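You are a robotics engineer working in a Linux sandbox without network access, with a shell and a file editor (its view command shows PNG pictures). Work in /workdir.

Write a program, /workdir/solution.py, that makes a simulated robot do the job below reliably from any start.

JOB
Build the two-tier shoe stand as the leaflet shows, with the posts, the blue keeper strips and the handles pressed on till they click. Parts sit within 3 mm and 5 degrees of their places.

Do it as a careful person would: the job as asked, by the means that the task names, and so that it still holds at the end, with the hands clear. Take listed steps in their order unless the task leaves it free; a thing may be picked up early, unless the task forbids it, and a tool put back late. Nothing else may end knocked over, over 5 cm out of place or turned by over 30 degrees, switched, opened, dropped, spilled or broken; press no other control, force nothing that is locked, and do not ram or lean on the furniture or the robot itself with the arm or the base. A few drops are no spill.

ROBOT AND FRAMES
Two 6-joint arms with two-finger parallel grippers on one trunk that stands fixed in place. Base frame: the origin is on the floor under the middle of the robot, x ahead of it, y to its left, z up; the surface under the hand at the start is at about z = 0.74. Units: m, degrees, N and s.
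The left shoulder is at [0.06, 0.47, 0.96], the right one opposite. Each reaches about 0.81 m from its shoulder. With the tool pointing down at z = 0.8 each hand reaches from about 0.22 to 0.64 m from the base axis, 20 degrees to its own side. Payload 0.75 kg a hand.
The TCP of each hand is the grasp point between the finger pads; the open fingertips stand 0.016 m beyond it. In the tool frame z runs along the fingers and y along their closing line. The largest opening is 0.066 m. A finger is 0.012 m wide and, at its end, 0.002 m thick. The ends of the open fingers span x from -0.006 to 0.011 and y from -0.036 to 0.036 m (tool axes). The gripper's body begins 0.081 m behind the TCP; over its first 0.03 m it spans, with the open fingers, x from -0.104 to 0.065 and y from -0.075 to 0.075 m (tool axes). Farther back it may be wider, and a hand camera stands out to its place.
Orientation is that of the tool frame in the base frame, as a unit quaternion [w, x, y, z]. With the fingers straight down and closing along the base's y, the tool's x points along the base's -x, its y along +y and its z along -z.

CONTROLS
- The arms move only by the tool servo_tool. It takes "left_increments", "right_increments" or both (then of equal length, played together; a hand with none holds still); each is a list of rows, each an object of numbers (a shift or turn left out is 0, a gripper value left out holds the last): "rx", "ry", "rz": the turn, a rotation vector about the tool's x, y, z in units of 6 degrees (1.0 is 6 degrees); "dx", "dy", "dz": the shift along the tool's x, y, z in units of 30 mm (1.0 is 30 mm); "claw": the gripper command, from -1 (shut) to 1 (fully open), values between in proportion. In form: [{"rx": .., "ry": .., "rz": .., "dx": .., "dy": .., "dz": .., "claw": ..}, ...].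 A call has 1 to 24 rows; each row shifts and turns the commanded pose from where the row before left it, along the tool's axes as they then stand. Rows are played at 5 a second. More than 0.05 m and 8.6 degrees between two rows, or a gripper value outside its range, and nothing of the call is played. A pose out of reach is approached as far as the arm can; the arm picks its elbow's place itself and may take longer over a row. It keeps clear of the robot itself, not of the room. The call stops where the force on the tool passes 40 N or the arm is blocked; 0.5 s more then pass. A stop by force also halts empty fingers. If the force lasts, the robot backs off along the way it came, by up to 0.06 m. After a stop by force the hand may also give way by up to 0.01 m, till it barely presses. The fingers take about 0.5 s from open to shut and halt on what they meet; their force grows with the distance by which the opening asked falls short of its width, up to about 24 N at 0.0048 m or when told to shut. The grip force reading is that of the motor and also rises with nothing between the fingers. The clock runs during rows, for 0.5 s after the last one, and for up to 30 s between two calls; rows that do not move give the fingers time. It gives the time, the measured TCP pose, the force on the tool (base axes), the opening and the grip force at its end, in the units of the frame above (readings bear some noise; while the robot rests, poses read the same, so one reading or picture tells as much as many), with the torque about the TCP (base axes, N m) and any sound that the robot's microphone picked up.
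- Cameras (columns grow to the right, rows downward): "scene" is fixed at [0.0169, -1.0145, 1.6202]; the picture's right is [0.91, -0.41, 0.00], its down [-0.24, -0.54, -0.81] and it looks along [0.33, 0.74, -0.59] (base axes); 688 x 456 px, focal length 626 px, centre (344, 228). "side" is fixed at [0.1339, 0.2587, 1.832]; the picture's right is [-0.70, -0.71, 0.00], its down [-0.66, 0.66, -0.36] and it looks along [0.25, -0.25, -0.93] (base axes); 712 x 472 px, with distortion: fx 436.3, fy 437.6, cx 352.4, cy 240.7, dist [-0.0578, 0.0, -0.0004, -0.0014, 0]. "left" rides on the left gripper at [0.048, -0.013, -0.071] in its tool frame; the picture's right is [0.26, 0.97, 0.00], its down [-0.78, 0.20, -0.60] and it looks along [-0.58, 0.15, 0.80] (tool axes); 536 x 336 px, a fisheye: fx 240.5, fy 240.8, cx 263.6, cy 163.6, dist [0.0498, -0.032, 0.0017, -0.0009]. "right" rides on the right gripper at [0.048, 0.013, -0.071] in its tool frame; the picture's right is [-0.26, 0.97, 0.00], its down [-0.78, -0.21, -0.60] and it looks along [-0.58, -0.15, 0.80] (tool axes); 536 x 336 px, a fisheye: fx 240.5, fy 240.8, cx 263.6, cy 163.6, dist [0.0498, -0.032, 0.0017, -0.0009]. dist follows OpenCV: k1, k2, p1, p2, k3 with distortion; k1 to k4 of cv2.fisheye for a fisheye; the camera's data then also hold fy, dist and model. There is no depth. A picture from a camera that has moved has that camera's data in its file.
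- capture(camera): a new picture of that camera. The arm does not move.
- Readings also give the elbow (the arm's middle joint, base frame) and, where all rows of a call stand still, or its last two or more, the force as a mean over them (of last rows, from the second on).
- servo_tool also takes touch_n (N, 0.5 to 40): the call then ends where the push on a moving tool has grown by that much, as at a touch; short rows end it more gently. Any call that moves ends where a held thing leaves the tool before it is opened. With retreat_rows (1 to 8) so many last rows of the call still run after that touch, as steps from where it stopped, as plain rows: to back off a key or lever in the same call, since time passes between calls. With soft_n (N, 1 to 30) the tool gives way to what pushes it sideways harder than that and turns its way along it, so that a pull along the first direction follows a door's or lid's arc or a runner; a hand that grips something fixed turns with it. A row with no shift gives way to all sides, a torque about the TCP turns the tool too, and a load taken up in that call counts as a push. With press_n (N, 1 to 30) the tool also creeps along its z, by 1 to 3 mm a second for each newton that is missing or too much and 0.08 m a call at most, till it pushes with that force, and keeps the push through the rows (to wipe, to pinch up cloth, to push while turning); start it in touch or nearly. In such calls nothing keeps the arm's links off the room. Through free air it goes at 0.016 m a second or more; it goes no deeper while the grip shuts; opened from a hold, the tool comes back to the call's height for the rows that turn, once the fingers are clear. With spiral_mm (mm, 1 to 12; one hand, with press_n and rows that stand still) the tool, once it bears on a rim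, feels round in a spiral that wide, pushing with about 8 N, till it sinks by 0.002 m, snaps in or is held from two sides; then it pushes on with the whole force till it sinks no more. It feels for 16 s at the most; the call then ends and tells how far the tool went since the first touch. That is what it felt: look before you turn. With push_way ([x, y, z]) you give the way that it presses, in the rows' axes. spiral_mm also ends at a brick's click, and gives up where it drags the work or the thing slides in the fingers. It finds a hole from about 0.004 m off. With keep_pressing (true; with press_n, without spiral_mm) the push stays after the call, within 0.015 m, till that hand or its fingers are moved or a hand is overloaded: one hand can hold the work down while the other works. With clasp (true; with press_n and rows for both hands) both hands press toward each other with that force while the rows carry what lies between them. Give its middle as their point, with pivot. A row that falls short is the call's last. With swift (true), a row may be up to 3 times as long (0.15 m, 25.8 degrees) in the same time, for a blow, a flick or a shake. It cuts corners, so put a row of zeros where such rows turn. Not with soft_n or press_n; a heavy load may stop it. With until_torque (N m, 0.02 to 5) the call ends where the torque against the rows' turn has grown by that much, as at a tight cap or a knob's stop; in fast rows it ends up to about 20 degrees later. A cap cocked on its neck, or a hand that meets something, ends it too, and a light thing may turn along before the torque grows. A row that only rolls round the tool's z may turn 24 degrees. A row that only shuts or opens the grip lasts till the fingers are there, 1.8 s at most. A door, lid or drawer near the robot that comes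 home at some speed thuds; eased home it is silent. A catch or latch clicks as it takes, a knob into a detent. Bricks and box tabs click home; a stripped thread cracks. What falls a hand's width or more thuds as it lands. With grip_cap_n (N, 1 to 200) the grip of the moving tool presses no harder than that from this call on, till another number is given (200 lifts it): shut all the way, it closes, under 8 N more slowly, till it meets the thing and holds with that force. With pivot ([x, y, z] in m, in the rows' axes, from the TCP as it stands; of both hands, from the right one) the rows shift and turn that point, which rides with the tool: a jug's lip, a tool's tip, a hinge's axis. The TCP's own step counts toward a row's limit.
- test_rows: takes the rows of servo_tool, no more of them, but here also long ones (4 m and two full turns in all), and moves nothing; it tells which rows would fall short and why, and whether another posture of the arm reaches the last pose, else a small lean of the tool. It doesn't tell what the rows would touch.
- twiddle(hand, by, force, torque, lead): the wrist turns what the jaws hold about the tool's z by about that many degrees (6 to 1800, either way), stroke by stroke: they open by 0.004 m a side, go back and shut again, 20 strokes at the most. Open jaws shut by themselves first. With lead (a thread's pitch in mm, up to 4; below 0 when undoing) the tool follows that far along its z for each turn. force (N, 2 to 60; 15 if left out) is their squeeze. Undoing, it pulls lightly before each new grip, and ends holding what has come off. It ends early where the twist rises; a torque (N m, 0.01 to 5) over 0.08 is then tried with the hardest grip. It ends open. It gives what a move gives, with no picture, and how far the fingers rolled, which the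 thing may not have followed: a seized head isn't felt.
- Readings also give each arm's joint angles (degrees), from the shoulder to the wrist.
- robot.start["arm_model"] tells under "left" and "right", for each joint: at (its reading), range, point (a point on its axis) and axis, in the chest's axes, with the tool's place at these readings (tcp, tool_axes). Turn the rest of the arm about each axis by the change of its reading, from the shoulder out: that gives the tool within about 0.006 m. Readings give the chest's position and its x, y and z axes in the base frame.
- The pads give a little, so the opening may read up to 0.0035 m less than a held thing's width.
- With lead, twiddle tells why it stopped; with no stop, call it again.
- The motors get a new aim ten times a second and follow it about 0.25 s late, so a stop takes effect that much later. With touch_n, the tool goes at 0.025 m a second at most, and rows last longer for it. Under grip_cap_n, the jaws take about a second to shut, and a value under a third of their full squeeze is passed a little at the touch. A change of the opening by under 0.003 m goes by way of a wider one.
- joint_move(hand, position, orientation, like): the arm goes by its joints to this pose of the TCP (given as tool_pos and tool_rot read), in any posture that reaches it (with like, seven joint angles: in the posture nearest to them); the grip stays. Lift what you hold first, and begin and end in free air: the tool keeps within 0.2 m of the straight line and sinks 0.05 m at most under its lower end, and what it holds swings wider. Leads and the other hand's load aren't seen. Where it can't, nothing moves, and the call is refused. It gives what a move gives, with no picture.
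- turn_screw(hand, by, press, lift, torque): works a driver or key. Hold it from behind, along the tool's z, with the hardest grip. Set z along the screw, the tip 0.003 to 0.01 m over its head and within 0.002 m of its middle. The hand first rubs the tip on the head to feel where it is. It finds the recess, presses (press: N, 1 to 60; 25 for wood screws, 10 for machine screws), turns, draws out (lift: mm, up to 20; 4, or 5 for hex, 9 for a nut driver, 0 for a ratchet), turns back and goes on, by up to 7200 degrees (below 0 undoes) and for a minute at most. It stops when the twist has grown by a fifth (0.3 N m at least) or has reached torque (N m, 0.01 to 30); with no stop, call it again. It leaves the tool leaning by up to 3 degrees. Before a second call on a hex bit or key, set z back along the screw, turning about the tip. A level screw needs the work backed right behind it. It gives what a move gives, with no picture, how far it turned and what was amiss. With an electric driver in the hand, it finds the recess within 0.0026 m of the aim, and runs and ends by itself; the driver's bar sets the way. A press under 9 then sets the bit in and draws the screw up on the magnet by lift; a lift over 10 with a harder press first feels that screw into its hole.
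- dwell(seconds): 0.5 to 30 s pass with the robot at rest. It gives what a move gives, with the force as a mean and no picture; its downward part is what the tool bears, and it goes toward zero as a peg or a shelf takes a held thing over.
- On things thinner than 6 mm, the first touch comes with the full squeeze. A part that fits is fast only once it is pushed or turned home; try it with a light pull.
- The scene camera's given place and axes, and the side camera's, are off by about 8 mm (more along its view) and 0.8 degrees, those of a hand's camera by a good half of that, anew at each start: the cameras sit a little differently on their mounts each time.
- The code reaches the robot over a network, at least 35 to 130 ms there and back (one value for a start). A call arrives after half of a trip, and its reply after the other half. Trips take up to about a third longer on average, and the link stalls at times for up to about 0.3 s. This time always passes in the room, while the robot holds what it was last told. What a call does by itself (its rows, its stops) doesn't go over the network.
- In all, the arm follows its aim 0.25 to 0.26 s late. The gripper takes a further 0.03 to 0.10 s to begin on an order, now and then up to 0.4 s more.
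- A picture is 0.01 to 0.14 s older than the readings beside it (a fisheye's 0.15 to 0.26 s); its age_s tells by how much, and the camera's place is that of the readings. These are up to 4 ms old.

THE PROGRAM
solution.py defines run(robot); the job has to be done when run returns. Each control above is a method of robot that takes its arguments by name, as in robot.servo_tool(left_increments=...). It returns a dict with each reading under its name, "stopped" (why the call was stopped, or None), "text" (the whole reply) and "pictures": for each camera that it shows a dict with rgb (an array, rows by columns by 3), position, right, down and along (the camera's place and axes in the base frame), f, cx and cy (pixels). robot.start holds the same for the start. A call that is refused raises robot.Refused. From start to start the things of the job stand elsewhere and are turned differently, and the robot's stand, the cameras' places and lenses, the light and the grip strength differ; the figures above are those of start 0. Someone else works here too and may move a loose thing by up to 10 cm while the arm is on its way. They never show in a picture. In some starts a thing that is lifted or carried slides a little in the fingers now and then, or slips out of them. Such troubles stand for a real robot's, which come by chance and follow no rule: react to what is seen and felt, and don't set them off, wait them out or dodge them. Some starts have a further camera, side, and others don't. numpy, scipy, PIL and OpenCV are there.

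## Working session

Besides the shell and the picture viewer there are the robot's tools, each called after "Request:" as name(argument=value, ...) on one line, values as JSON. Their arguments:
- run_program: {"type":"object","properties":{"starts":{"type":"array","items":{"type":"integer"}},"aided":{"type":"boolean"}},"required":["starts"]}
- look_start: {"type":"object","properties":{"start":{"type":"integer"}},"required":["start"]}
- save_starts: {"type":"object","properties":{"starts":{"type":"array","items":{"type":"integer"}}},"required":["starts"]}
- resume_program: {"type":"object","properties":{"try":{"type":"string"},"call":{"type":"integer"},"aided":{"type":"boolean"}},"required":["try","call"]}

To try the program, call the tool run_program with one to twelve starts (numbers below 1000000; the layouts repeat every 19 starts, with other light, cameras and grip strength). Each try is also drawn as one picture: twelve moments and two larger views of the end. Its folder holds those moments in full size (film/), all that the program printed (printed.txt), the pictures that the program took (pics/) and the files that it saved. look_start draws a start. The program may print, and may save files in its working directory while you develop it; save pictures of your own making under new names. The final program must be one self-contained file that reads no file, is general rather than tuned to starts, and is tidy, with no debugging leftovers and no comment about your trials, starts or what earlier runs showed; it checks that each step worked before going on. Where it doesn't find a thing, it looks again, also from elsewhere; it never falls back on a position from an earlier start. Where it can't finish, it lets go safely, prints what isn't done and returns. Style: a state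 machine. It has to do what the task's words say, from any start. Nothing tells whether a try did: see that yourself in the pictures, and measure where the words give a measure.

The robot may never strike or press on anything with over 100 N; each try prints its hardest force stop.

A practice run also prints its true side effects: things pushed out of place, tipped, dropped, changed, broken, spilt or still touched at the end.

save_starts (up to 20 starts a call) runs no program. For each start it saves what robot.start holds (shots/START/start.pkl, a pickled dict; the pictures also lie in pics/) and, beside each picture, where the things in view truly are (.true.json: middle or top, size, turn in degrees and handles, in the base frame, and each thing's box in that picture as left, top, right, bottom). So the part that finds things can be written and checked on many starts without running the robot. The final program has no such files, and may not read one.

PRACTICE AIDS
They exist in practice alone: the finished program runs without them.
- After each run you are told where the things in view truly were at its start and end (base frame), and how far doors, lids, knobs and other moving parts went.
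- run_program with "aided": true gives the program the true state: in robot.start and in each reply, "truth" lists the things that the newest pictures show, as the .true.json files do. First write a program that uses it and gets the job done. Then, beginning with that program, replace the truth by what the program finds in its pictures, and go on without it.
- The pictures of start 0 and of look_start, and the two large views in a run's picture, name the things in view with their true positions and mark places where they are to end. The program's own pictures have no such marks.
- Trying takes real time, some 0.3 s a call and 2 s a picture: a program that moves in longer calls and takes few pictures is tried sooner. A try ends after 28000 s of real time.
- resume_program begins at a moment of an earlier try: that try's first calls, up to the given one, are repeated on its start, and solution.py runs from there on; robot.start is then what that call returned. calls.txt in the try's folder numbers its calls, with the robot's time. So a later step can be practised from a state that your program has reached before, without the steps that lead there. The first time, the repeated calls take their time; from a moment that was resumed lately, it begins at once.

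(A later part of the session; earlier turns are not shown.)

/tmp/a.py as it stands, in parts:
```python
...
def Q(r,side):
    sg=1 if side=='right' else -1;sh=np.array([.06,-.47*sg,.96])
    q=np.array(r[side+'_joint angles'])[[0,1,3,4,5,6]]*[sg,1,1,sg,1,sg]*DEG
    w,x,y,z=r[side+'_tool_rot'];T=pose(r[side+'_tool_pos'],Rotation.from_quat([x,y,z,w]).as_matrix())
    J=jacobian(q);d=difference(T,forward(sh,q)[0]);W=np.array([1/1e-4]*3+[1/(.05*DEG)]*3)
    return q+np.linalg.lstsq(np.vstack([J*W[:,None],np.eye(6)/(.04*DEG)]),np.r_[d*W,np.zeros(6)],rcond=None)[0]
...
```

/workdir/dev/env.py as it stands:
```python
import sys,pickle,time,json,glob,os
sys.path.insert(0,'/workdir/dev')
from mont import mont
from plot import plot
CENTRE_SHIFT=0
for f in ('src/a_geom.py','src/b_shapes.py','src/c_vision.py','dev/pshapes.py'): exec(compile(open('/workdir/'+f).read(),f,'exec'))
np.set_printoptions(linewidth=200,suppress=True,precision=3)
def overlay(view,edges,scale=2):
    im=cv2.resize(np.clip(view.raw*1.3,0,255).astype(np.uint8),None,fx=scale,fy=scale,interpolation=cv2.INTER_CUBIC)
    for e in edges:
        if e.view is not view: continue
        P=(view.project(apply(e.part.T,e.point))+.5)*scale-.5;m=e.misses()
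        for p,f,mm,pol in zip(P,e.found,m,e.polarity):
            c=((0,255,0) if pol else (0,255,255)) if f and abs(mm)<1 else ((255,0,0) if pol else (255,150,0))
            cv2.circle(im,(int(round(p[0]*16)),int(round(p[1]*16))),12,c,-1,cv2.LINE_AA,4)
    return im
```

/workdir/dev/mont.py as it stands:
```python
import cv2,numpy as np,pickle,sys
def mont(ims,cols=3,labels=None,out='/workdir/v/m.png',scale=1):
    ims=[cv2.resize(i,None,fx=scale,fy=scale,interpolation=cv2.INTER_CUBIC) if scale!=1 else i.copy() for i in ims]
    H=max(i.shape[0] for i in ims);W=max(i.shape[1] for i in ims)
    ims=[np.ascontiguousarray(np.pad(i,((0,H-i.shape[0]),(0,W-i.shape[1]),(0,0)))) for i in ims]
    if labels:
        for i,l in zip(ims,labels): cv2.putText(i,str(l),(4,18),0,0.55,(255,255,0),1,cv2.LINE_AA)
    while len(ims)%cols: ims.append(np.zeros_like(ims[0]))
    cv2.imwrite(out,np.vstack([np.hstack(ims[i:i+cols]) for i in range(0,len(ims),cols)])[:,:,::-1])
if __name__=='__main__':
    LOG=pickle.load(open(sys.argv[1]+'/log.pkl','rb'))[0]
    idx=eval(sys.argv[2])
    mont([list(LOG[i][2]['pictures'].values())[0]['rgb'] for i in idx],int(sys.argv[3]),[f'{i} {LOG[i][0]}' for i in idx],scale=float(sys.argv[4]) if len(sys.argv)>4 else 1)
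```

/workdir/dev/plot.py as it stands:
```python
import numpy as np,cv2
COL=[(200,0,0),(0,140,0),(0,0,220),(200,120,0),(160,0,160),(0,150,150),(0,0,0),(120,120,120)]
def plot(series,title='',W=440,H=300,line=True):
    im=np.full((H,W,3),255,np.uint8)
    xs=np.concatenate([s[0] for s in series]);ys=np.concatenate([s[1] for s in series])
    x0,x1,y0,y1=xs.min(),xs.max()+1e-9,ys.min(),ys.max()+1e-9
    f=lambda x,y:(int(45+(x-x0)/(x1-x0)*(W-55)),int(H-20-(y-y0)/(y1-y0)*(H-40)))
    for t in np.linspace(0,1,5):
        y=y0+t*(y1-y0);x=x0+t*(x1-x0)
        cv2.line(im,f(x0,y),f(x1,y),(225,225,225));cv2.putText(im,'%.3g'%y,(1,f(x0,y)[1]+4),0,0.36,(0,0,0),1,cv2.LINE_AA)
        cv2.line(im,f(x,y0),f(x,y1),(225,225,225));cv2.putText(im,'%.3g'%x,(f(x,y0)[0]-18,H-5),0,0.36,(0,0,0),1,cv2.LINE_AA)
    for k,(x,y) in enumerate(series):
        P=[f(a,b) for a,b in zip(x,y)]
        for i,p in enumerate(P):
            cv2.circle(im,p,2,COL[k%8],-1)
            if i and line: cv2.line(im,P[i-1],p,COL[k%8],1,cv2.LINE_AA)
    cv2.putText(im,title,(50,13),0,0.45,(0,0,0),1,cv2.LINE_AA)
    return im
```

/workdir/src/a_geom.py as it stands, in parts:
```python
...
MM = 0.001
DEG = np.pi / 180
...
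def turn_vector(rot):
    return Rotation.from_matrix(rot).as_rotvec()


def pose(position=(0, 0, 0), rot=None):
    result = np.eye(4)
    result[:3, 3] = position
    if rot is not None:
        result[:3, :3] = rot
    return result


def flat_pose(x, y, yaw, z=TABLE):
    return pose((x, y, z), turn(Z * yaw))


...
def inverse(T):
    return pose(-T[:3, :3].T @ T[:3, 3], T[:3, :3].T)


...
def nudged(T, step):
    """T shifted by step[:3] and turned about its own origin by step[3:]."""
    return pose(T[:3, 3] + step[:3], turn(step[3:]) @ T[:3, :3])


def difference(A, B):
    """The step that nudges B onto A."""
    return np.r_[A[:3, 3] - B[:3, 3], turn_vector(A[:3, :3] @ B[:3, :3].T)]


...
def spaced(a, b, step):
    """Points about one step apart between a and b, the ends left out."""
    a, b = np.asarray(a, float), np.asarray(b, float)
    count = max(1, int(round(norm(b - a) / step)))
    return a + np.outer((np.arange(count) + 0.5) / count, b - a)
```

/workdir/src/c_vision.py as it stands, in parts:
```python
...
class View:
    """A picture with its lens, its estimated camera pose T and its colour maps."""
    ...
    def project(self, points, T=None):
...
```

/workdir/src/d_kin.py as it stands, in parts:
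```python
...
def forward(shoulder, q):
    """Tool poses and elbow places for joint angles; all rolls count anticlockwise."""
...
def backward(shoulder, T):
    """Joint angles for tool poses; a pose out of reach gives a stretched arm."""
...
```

View /workdir/v/m.png

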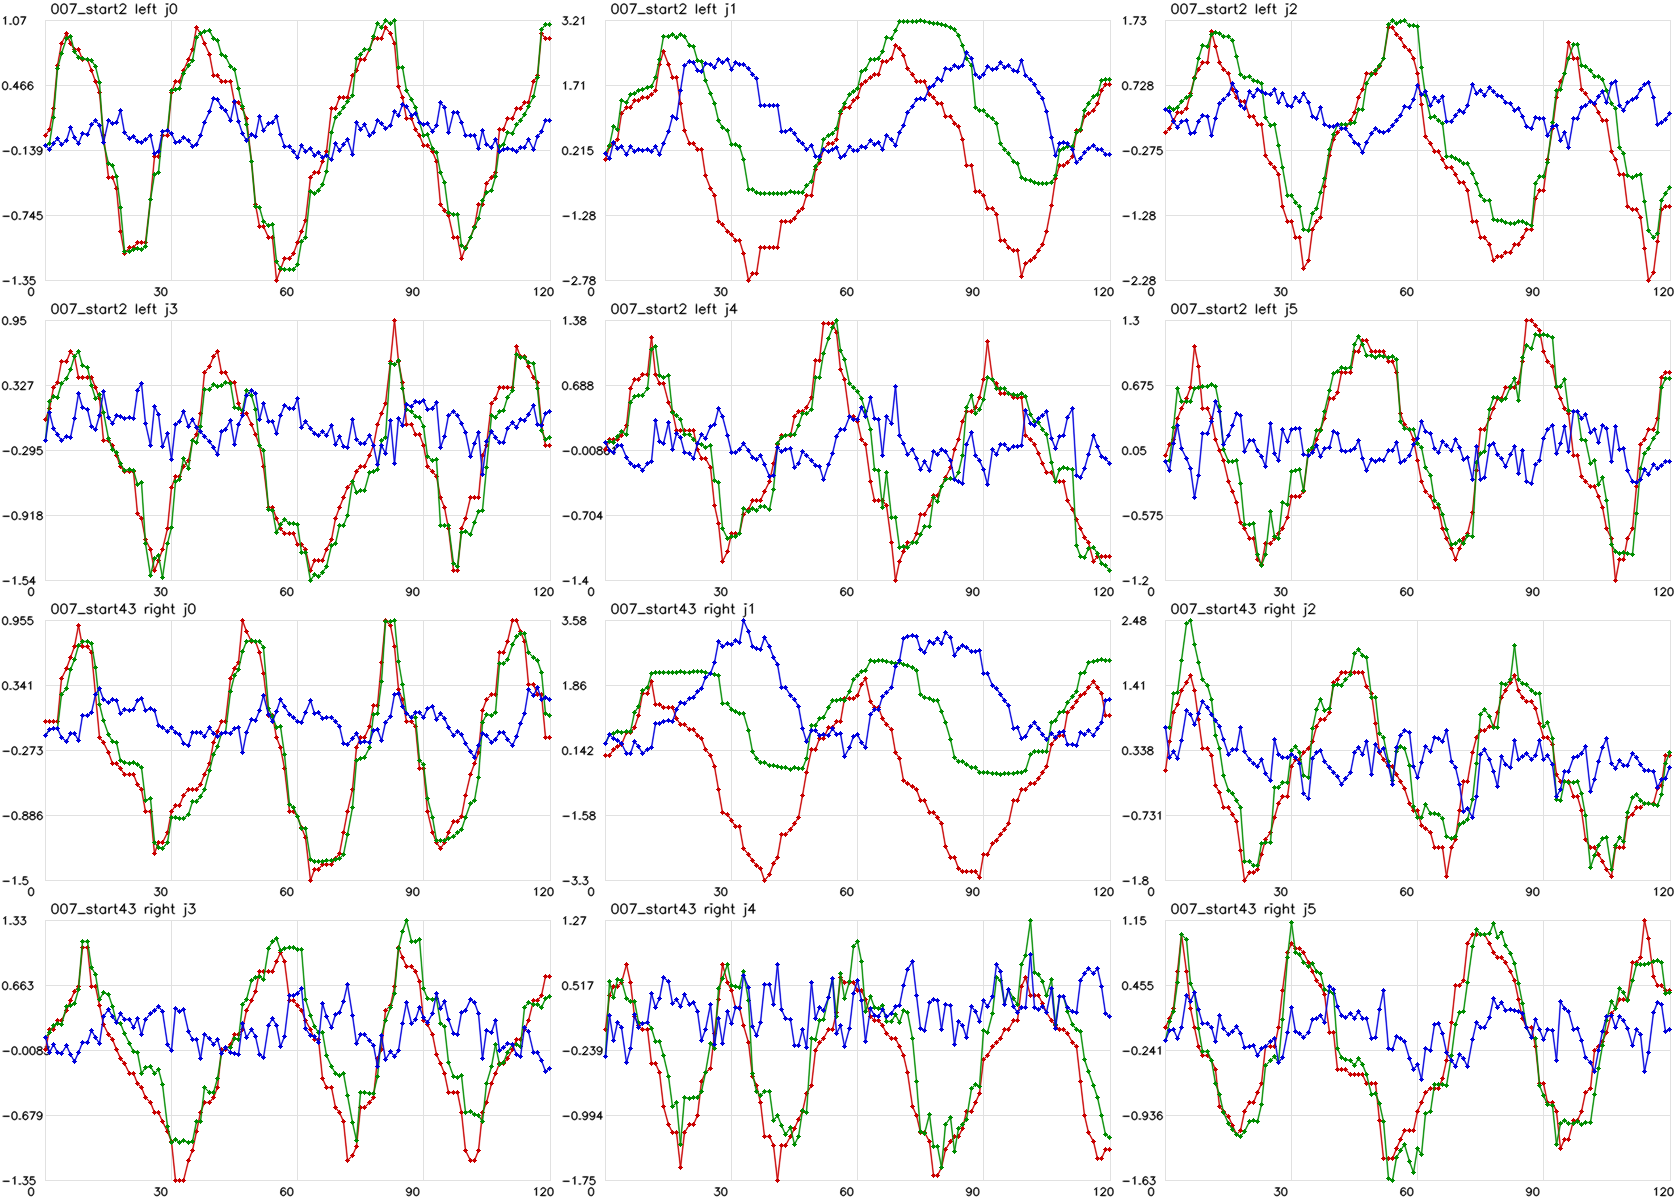

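```bash
cd /workdir; head -6 /tmp/a.py > /tmp/q.py; sed -n 7p /tmp/a.py >> /tmp/q.py; cat > /tmp/b.py <<'E'
exec(open('/tmp/q.py').read())
ims=[]
for k,side in enumerate(('left','right')):
    sh=np.array([.06,.47-.94*k,.96]);E=[];EC=[]
    for run in ('007_start2','007_start43'):
        N=pickle.load(open(f'runs/{run}/log.pkl','rb'))[1]
        C=np.array([n[1][k] for n in N]);M=np.array([Q(n[2],side) for n in N]);E.append((M-C)/DEG)
    print(side,'diff std',np.round(np.diff(E[0][:120],axis=0).std(0),3),'between starts',np.round(np.diff((E[0]-E[1])[:120],axis=0).std(0),3),np.round((E[0]-E[1])[123:].std(0),3))
    t=np.arange(60)
    ims+=[plot([(t,E[0][:60,j]),(t,E[1][:60,j])],f'{side} j{j}',W=560) for j in (0,2,5)]
mont(ims,3)
E
python3 /tmp/b.py; sed -n 1,8p runs/007_start2/calls.txt | cut -c1-600
```

```text
left diff std [0.094 0.198 0.146 0.16  0.169 0.157] between starts [0.112 0.133 0.184 0.226 0.168 0.194] [0.116 0.143 0.206 0.166 0.216 0.213]
right diff std [0.073 0.257 0.245 0.153 0.269 0.158] between starts [0.077 0.203 0.299 0.205 0.289 0.169] [0.087 0.337 0.599 0.154 0.387 0.262]
1 1.0 s joint_move
2 2.5 s joint_move
3 3.2 s servo_tool
4 4.0 s servo_tool
5 4.9 s servo_tool
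6 5.7 s servo_tool
7 6.5 s servo_tool
8 7.3 s servo_tool
```

View /workdir/v/m.png

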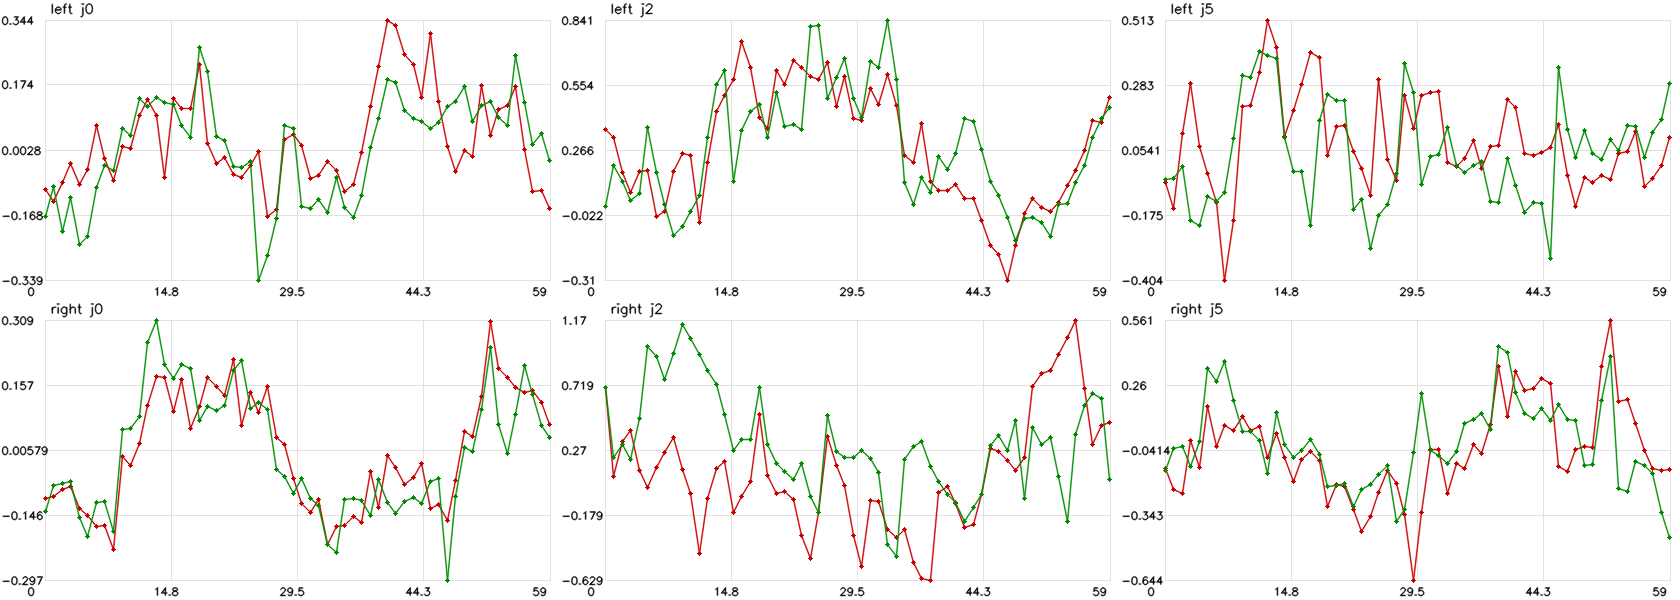

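```bash
cd /workdir; cat > /tmp/a.py <<'E'
exec(open('dev/env.py').read())
ims=[]
g=lambda im:(255*(im/255.)**.55).astype(np.uint8)
for run in ('005_start13','005_start10'):
  LOG,MOV=pickle.load(open(f'runs/{run}/log.pkl','rb'))
  for side in ('left','right'):
    P=[l[2]['pictures'][side] for l in LOG if l[1]==side and l[0]=='cal']
    m=np.median([p['rgb'] for p in P],0)
    ims.append(cv2.resize(g(m)[85:215,140:410],None,fx=3,fy=3,interpolation=cv2.INTER_CUBIC))
mont(ims,2)
E
python3 /tmp/a.py
```

```text
(no output)
```

View /workdir/v/m.png

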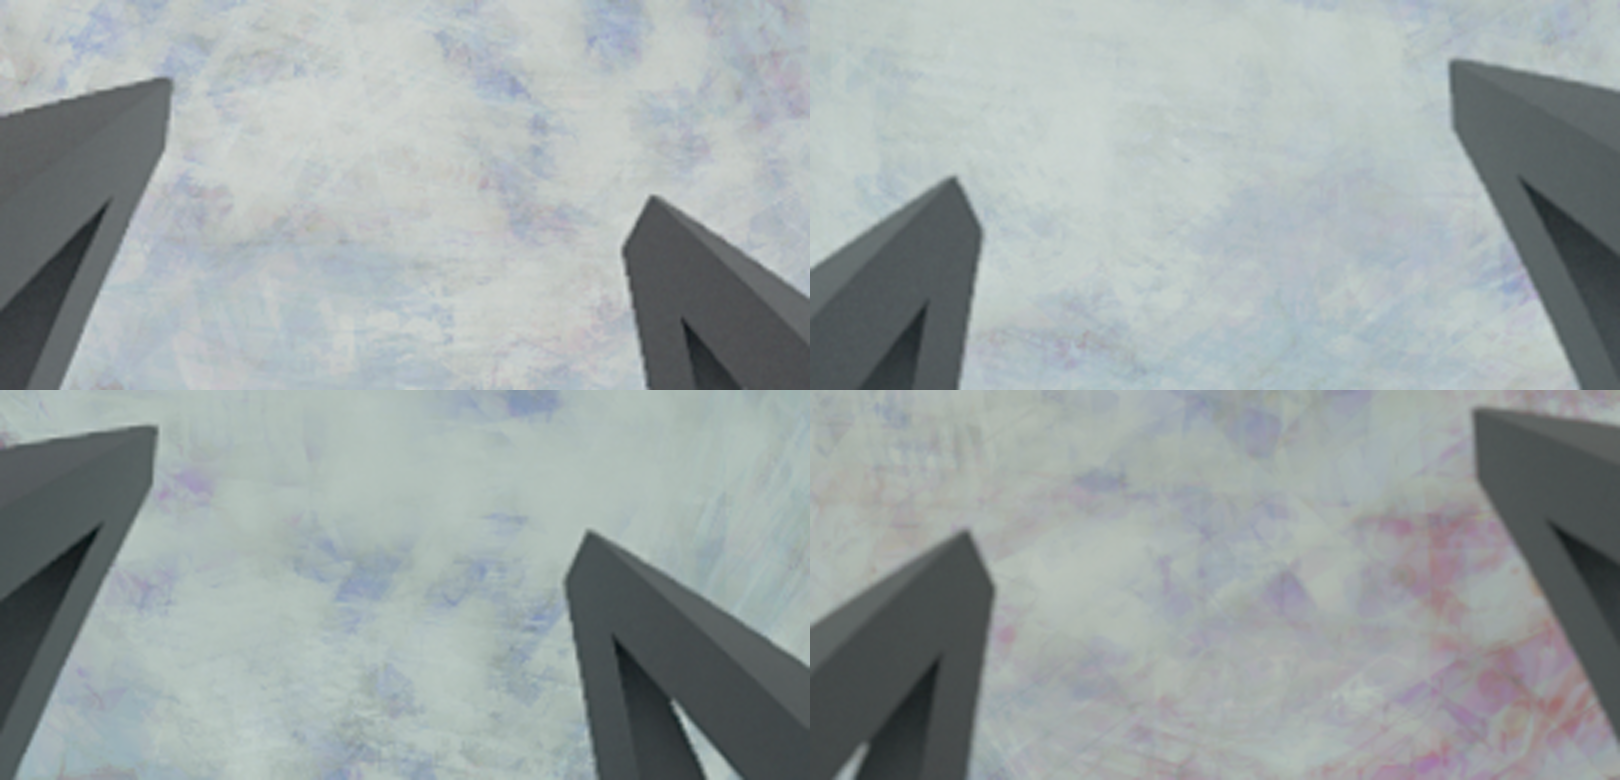

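```bash
cd /workdir; cat >> src/d_kin.py <<'E'

class ArmModel:
    """Where an arm's tool and camera truly are, given the errors of its joints, its foot and its camera's mount."""

    SPREAD = np.repeat([2 * DEG, 2 * DEG, 3 * MM, 0.6 * DEG, 5 * MM, 0.3 * DEG], 3)

    def __init__(self, shoulder, stated_mount, errors=np.zeros(18)):
        self.shoulder, self.stated_mount = shoulder, stated_mount
        self.offsets = errors[:6]
        self.foot = nudged(pose(shoulder), errors[6:12])
        self.mount = nudged(stated_mount, errors[12:])

    def with_errors(self, errors):
        return ArmModel(self.shoulder, self.stated_mount, errors)

    def tool(self, q):
        return self.foot @ forward(0 * X, q + self.offsets)[0]

    def camera(self, q):
        return self.tool(q) @ self.mount

    def joints(self, T):
        return backward(0 * X, inverse(self.foot) @ T) - self.offsets

E
cat > /tmp/d.py <<'E'
exec(open('/tmp/q.py').read())
from scipy.optimize import least_squares
from scipy.ndimage import map_coordinates
out=pickle.load(open('/tmp/cal.pkl','rb'))
def sdf(rgb):
    v=View({**pic,'rgb':rgb});L=cv2.resize(v.rgb.mean(2),None,fx=4,fy=4,interpolation=cv2.INTER_CUBIC)
    m=(L<0.5).astype(np.uint8)
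    return cv2.GaussianBlur(cv2.distanceTransform(1-m,cv2.DIST_L2,5)-cv2.distanceTransform(m,cv2.DIST_L2,5),(0,0),2)/4,v
data=[]
for (st,side),rec in out.items():
    sg=1 if side=='right' else -1;sh=np.array([.06,-.47*sg,.96])
    LOG,MOV=pickle.load(open(f'runs/005_start{st}/log.pkl','rb'))
    P=[l[2]['pictures'][side] for l in LOG if l[1]==side and l[0]=='cal'];pic=P[0]
    F=[(.066,)+sdf(np.median([p['rgb'] for p in P],0))]+[((c+1)*.033,)+sdf(l[2]['pictures'][side]['rgb']) for c,l in zip((-1,-.7,-.3,.2),[l for l in LOG if l[1]==side and l[0]=='claw'])][2:]
    qs=np.array([Q(r[3],side) for r in rec])
    Ms=[inverse(forward(sh,q)[0])@r[0] for q,r in zip(qs,rec)]
    M=nudged(Ms[0],np.mean([difference(m,Ms[0]) for m in Ms],0))
    L=[np.linalg.cholesky(np.linalg.inv(np.linalg.inv(r[2])+np.diag([.0003**2]*3+[(.05*DEG)**2]*3))).T for r in rec]
    data.append((st,side,ArmModel(sh,M),qs,np.array([r[1] for r in rec]),np.array(L),F))
def robust(r,c): return r/np.sqrt(np.sqrt(1+(r/c)**2))
def kin(x,d):
    m=d[2].with_errors(x[:18]*ArmModel.SPREAD);F=flat_pose(.6,0,x[18]*.3*DEG)@inverse(flat_pose(.6,0,0))
    A=F@d[4];B=m.camera(d[3]);e=np.c_[A[:,:3,3]-B[:,:3,3],turn_vector(A[:,:3,:3]@B[:,:3,:3].transpose(0,2,1))]
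    r=np.einsum('nij,nj->ni',d[5],e);r/=np.sqrt(1+(r**2).sum(1,keepdims=True)/25)**K
    return m,np.r_[r.ravel(),x]
K=0.5
X0=[least_squares(lambda x:kin(x,d)[1],np.zeros(19),method='lm').x for d in data]
def poly(g,w):
    V=np.array([[g[0],g[1],-10],[g[2],g[3],g[8]],[g[2],g[4],g[8]],[g[5],g[4],g[8]],[g[6],g[7],-25]])*MM
    p=np.vstack([spaced(V[0],V[1],.002)[:-1],spaced(V[2],V[3],.0012)[1:-1],spaced(V[3],V[4],.003)[1:]]) if 0 else np.vstack([np.linspace(V[0],V[1],12)[:-1],np.linspace(V[2],V[3],8)[1:-1],np.linspace(V[3],V[4],14)[1:]])
    p=p+Y*w/2
    return np.vstack([p,p*(1,-1,1)])
def res(x,c):
    g=x[:9];o=[[(g[8]-16)/1,g[4]/1]]
    for k,d in enumerate(data):
        m,r=kin(x[9+19*k:28+19*k],d);o.append(r)
        for w,S,v in d[6]:
            uv=(v.project(poly(g,w),m.mount)+.5)*4-.5
            o.append(robust(map_coordinates(S,uv.T[::-1],order=1,mode='nearest'),c)/c*(1 if w==.066 else .6))
    return np.concatenate(o)
x=np.r_[[14,8,6,1,0,-6,-10,0,16],np.ravel(X0)];K=1
for c in (3,.5):
    x=least_squares(res,x,args=(c,),diff_step=None,max_nfev=25).x;print(np.round(x[:9],2))
models={}
for k,d in enumerate(data):
    e=x[9+19*k:27+19*k]*ArmModel.SPREAD;m=d[2].with_errors(e);models[d[0],d[1]]=(m.shoulder,m.stated_mount,e)
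    print(d[0],d[1],'mount',np.round(e[12:15]*1e3,1),np.round(e[15:]/DEG,2),'before',np.round((X0[k][:18]*ArmModel.SPREAD)[12:15]*1e3,1),[np.round(np.median(abs(map_coordinates(S,((v.project(poly(x[:9],w),m.mount)+.5)*4-.5).T[::-1],order=1))),2) for w,S,v in d[6]],'foot',np.round(e[6:9]*1e3,1))
pickle.dump(models,open('/workdir/dev/models005.pkl','wb'))
E
timeout 550 python3 /tmp/d.py
```

```text
[15.52  7.94  9.49 -3.37  0.38 -2.52 -8.21  0.66 16.16]
[ 13.48  13.61   9.27  -0.97   0.17  -1.32 -12.97   2.75  15.56]
10 left mount [ 2.4  0.4 -9.7] [ 0.    0.1  -0.14] before [  2.2   0.8 -10. ] [np.float32(0.23), np.float32(0.67), np.float32(0.86)] foot [ 2.4 -3.1 -0. ]
10 right mount [-2.9 -7.6  4.7] [-0.31 -0.25  0.03] before [-3.2 -7.1  4.8] [np.float32(0.22), np.float32(0.42), np.float32(0.8)] foot [ 1.9 -0.9  1.3]
13 left mount [ 2.  -4.5  4.8] [ 0.5  -0.13  0.05] before [ 2.3 -4.6  4.9] [np.float32(0.31), np.float32(0.41), np.float32(0.56)] foot [-3.   0.5 -1.4]
13 right mount [ 0.9 -3.5  5.2] [-0.18  0.07  0.06] before [ 0.8 -3.3  5.4] [np.float32(0.15), np.float32(0.42), np.float32(0.65)] foot [-0.9 -0.8 -0.5]
```

```bash
cd /workdir; python3 - <<'E'
s=open('/tmp/d.py').read()
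s=s[:s.index('def poly')]+'''
def poly(g,w):
    V=np.array([[g[0],g[1],-8],[g[2],g[3],14.5],[g[9],g[4],g[8]],[g[10],g[4],g[8]],[g[5],g[11],14],[g[6],g[7],-25]])*MM
    p=np.vstack([np.linspace(V[0],V[1],11),np.linspace(V[2],V[3],6),np.linspace(V[4],V[5],13)])+Y*w/2
    return np.vstack([p,p*(1,-1,1)])
G0=np.array([16,10,8,1,0,-3,-12,0,15.5,6.5,-1,0.])
def pix(g,w,S,v,m): return map_coordinates(S.astype(float),((v.project(poly(g,w),m.mount)+.5)*4-.5).T[::-1],order=1,mode='nearest') if S.dtype!=float else map_coordinates(S,((v.project(poly(g,w),m.mount)+.5)*4-.5).T[::-1],order=1,mode='nearest')
data=[d[:6]+([(w,cv2.GaussianBlur(S.astype(float),(0,0),2),v) for w,S,v in d[6]],) for d in data]
def res(x,c):
    g=x[:12];o=[(g-G0)/[5,5,5,5,.5,5,5,2,1,.01,.01,.5]]
    for k,d in enumerate(data):
        m,r=kin(x[12+19*k:31+19*k],d);o.append(r)
        for w,S,v in d[6][:1]: o.append(robust(pix(g,w,S,v,m),c)/c)
    return np.concatenate(o)
x=np.r_[G0,np.ravel(X0)];K=.5
for c in (3,3,3,1,1,1,.4,.4,.4,.4,.4):
    r=res(x,c);J=np.array([(res(x+d,c)-r)/.02 for d in np.eye(len(x))*.02]).T;x=x-np.linalg.lstsq(J,r,rcond=None)[0];print(np.round(x[:12],2),(r**2).sum())
models={};ims=[]
for k,d in enumerate(data):
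    e=x[12+19*k:30+19*k]*ArmModel.SPREAD;m=d[2].with_errors(e);models[d[0],d[1]]=(m.shoulder,m.stated_mount,e)
    print(d[0],d[1],'mount',np.round(e[12:15]*1e3,1),np.round(e[15:]/DEG,2),'before',np.round((X0[k][:18]*ArmModel.SPREAD)[12:15]*1e3,1),np.round([np.median(abs(pix(x[:12],w,S,v,m))) for w,S,v in d[6]],2),'foot',np.round(e[6:9]*1e3,1))
    w,S,v=d[6][0 if k<3 else 1];im=cv2.resize((255*(v.raw/255)**.55).astype(np.uint8),None,fx=3,fy=3,interpolation=cv2.INTER_CUBIC)
    for p in (v.project(poly(x[:12],w),m.mount)+.5)*3-.5: cv2.circle(im,tuple(np.round(p).astype(int).tolist()),1,(255,0,0),-1)
    ims.append(im[85*3:225*3,130*3:410*3])
mont(ims,2)
pickle.dump(models,open('/workdir/dev/models005.pkl','wb'))
'''
open('/tmp/d2.py','w').write(s)
E
timeout 550 python3 /tmp/d2.py
```

```text
[ 12.77  10.94   9.3    0.87   0.1   -1.31 -13.68   3.84  15.47   6.5   -1.     0.12] 713.7198850274513
[ 13.57  11.14   8.79   1.45   0.09  -1.33 -13.44   2.7   15.45   6.5   -1.     0.06] 704.2260179419164
[ 13.61  10.79   8.75   1.62   0.09  -1.38 -13.62   2.93  15.44   6.5   -1.     0.05] 811.7033332987551
[ 13.59  10.9    8.83   1.47   0.1   -1.29 -14.36   3.32  15.45   6.5   -1.    -0.  ] 911.1717644156117
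[ 13.58  10.92   8.84   1.43   0.1   -1.32 -14.47   3.38  15.48   6.5   -1.     0.01] 915.544267757187
[ 13.59  10.91   8.83   1.44   0.1   -1.33 -14.49   3.39  15.48   6.5   -1.     0.01] 957.3879215303992
[ 13.7   10.87   8.92   1.44   0.13  -1.3  -14.6    3.49  15.56   6.5   -1.     0.04] 1031.4702718305148
[ 13.74  10.89   8.96   1.45   0.14  -1.31 -14.67   3.54  15.63   6.5   -1.     0.05] 1051.6687987238383
[ 13.75  10.9    8.97   1.47   0.16  -1.35 -14.73   3.57  15.69   6.5   -1.     0.08] 1075.6960082580508
[ 13.76  10.91   8.97   1.49   0.17  -1.38 -14.77   3.6   15.73   6.5   -1.     0.09] 1092.7551557245695
[ 13.76  10.92   8.97   1.52   0.18  -1.42 -14.81   3.62  15.78   6.5   -1.     0.11] 1104.670155269788
10 left mount [ 2.6  0.5 -9.6] [ 0.02  0.07 -0.04] before [  2.2   0.8 -10. ] [0.08 0.55 0.86] foot [-2.8 -9.4  0.3]
10 right mount [-2.9 -7.2  5.1] [-0.29 -0.27  0.22] before [-3.2 -7.1  4.8] [0.11 0.66 0.72] foot [ 7.7 -7.9  1.8]
13 left mount [ 2.2 -4.6  4.9] [ 0.48 -0.16  0.08] before [ 2.3 -4.6  4.9] [0.09 0.44 0.67] foot [-8.3 -5.7 -0.8]
13 right mount [ 1.  -3.4  5.6] [-0.17  0.07  0.09] before [ 0.8 -3.3  5.4] [0.07 0.46 0.69] foot [  7.5 -10.6   0.3]
```

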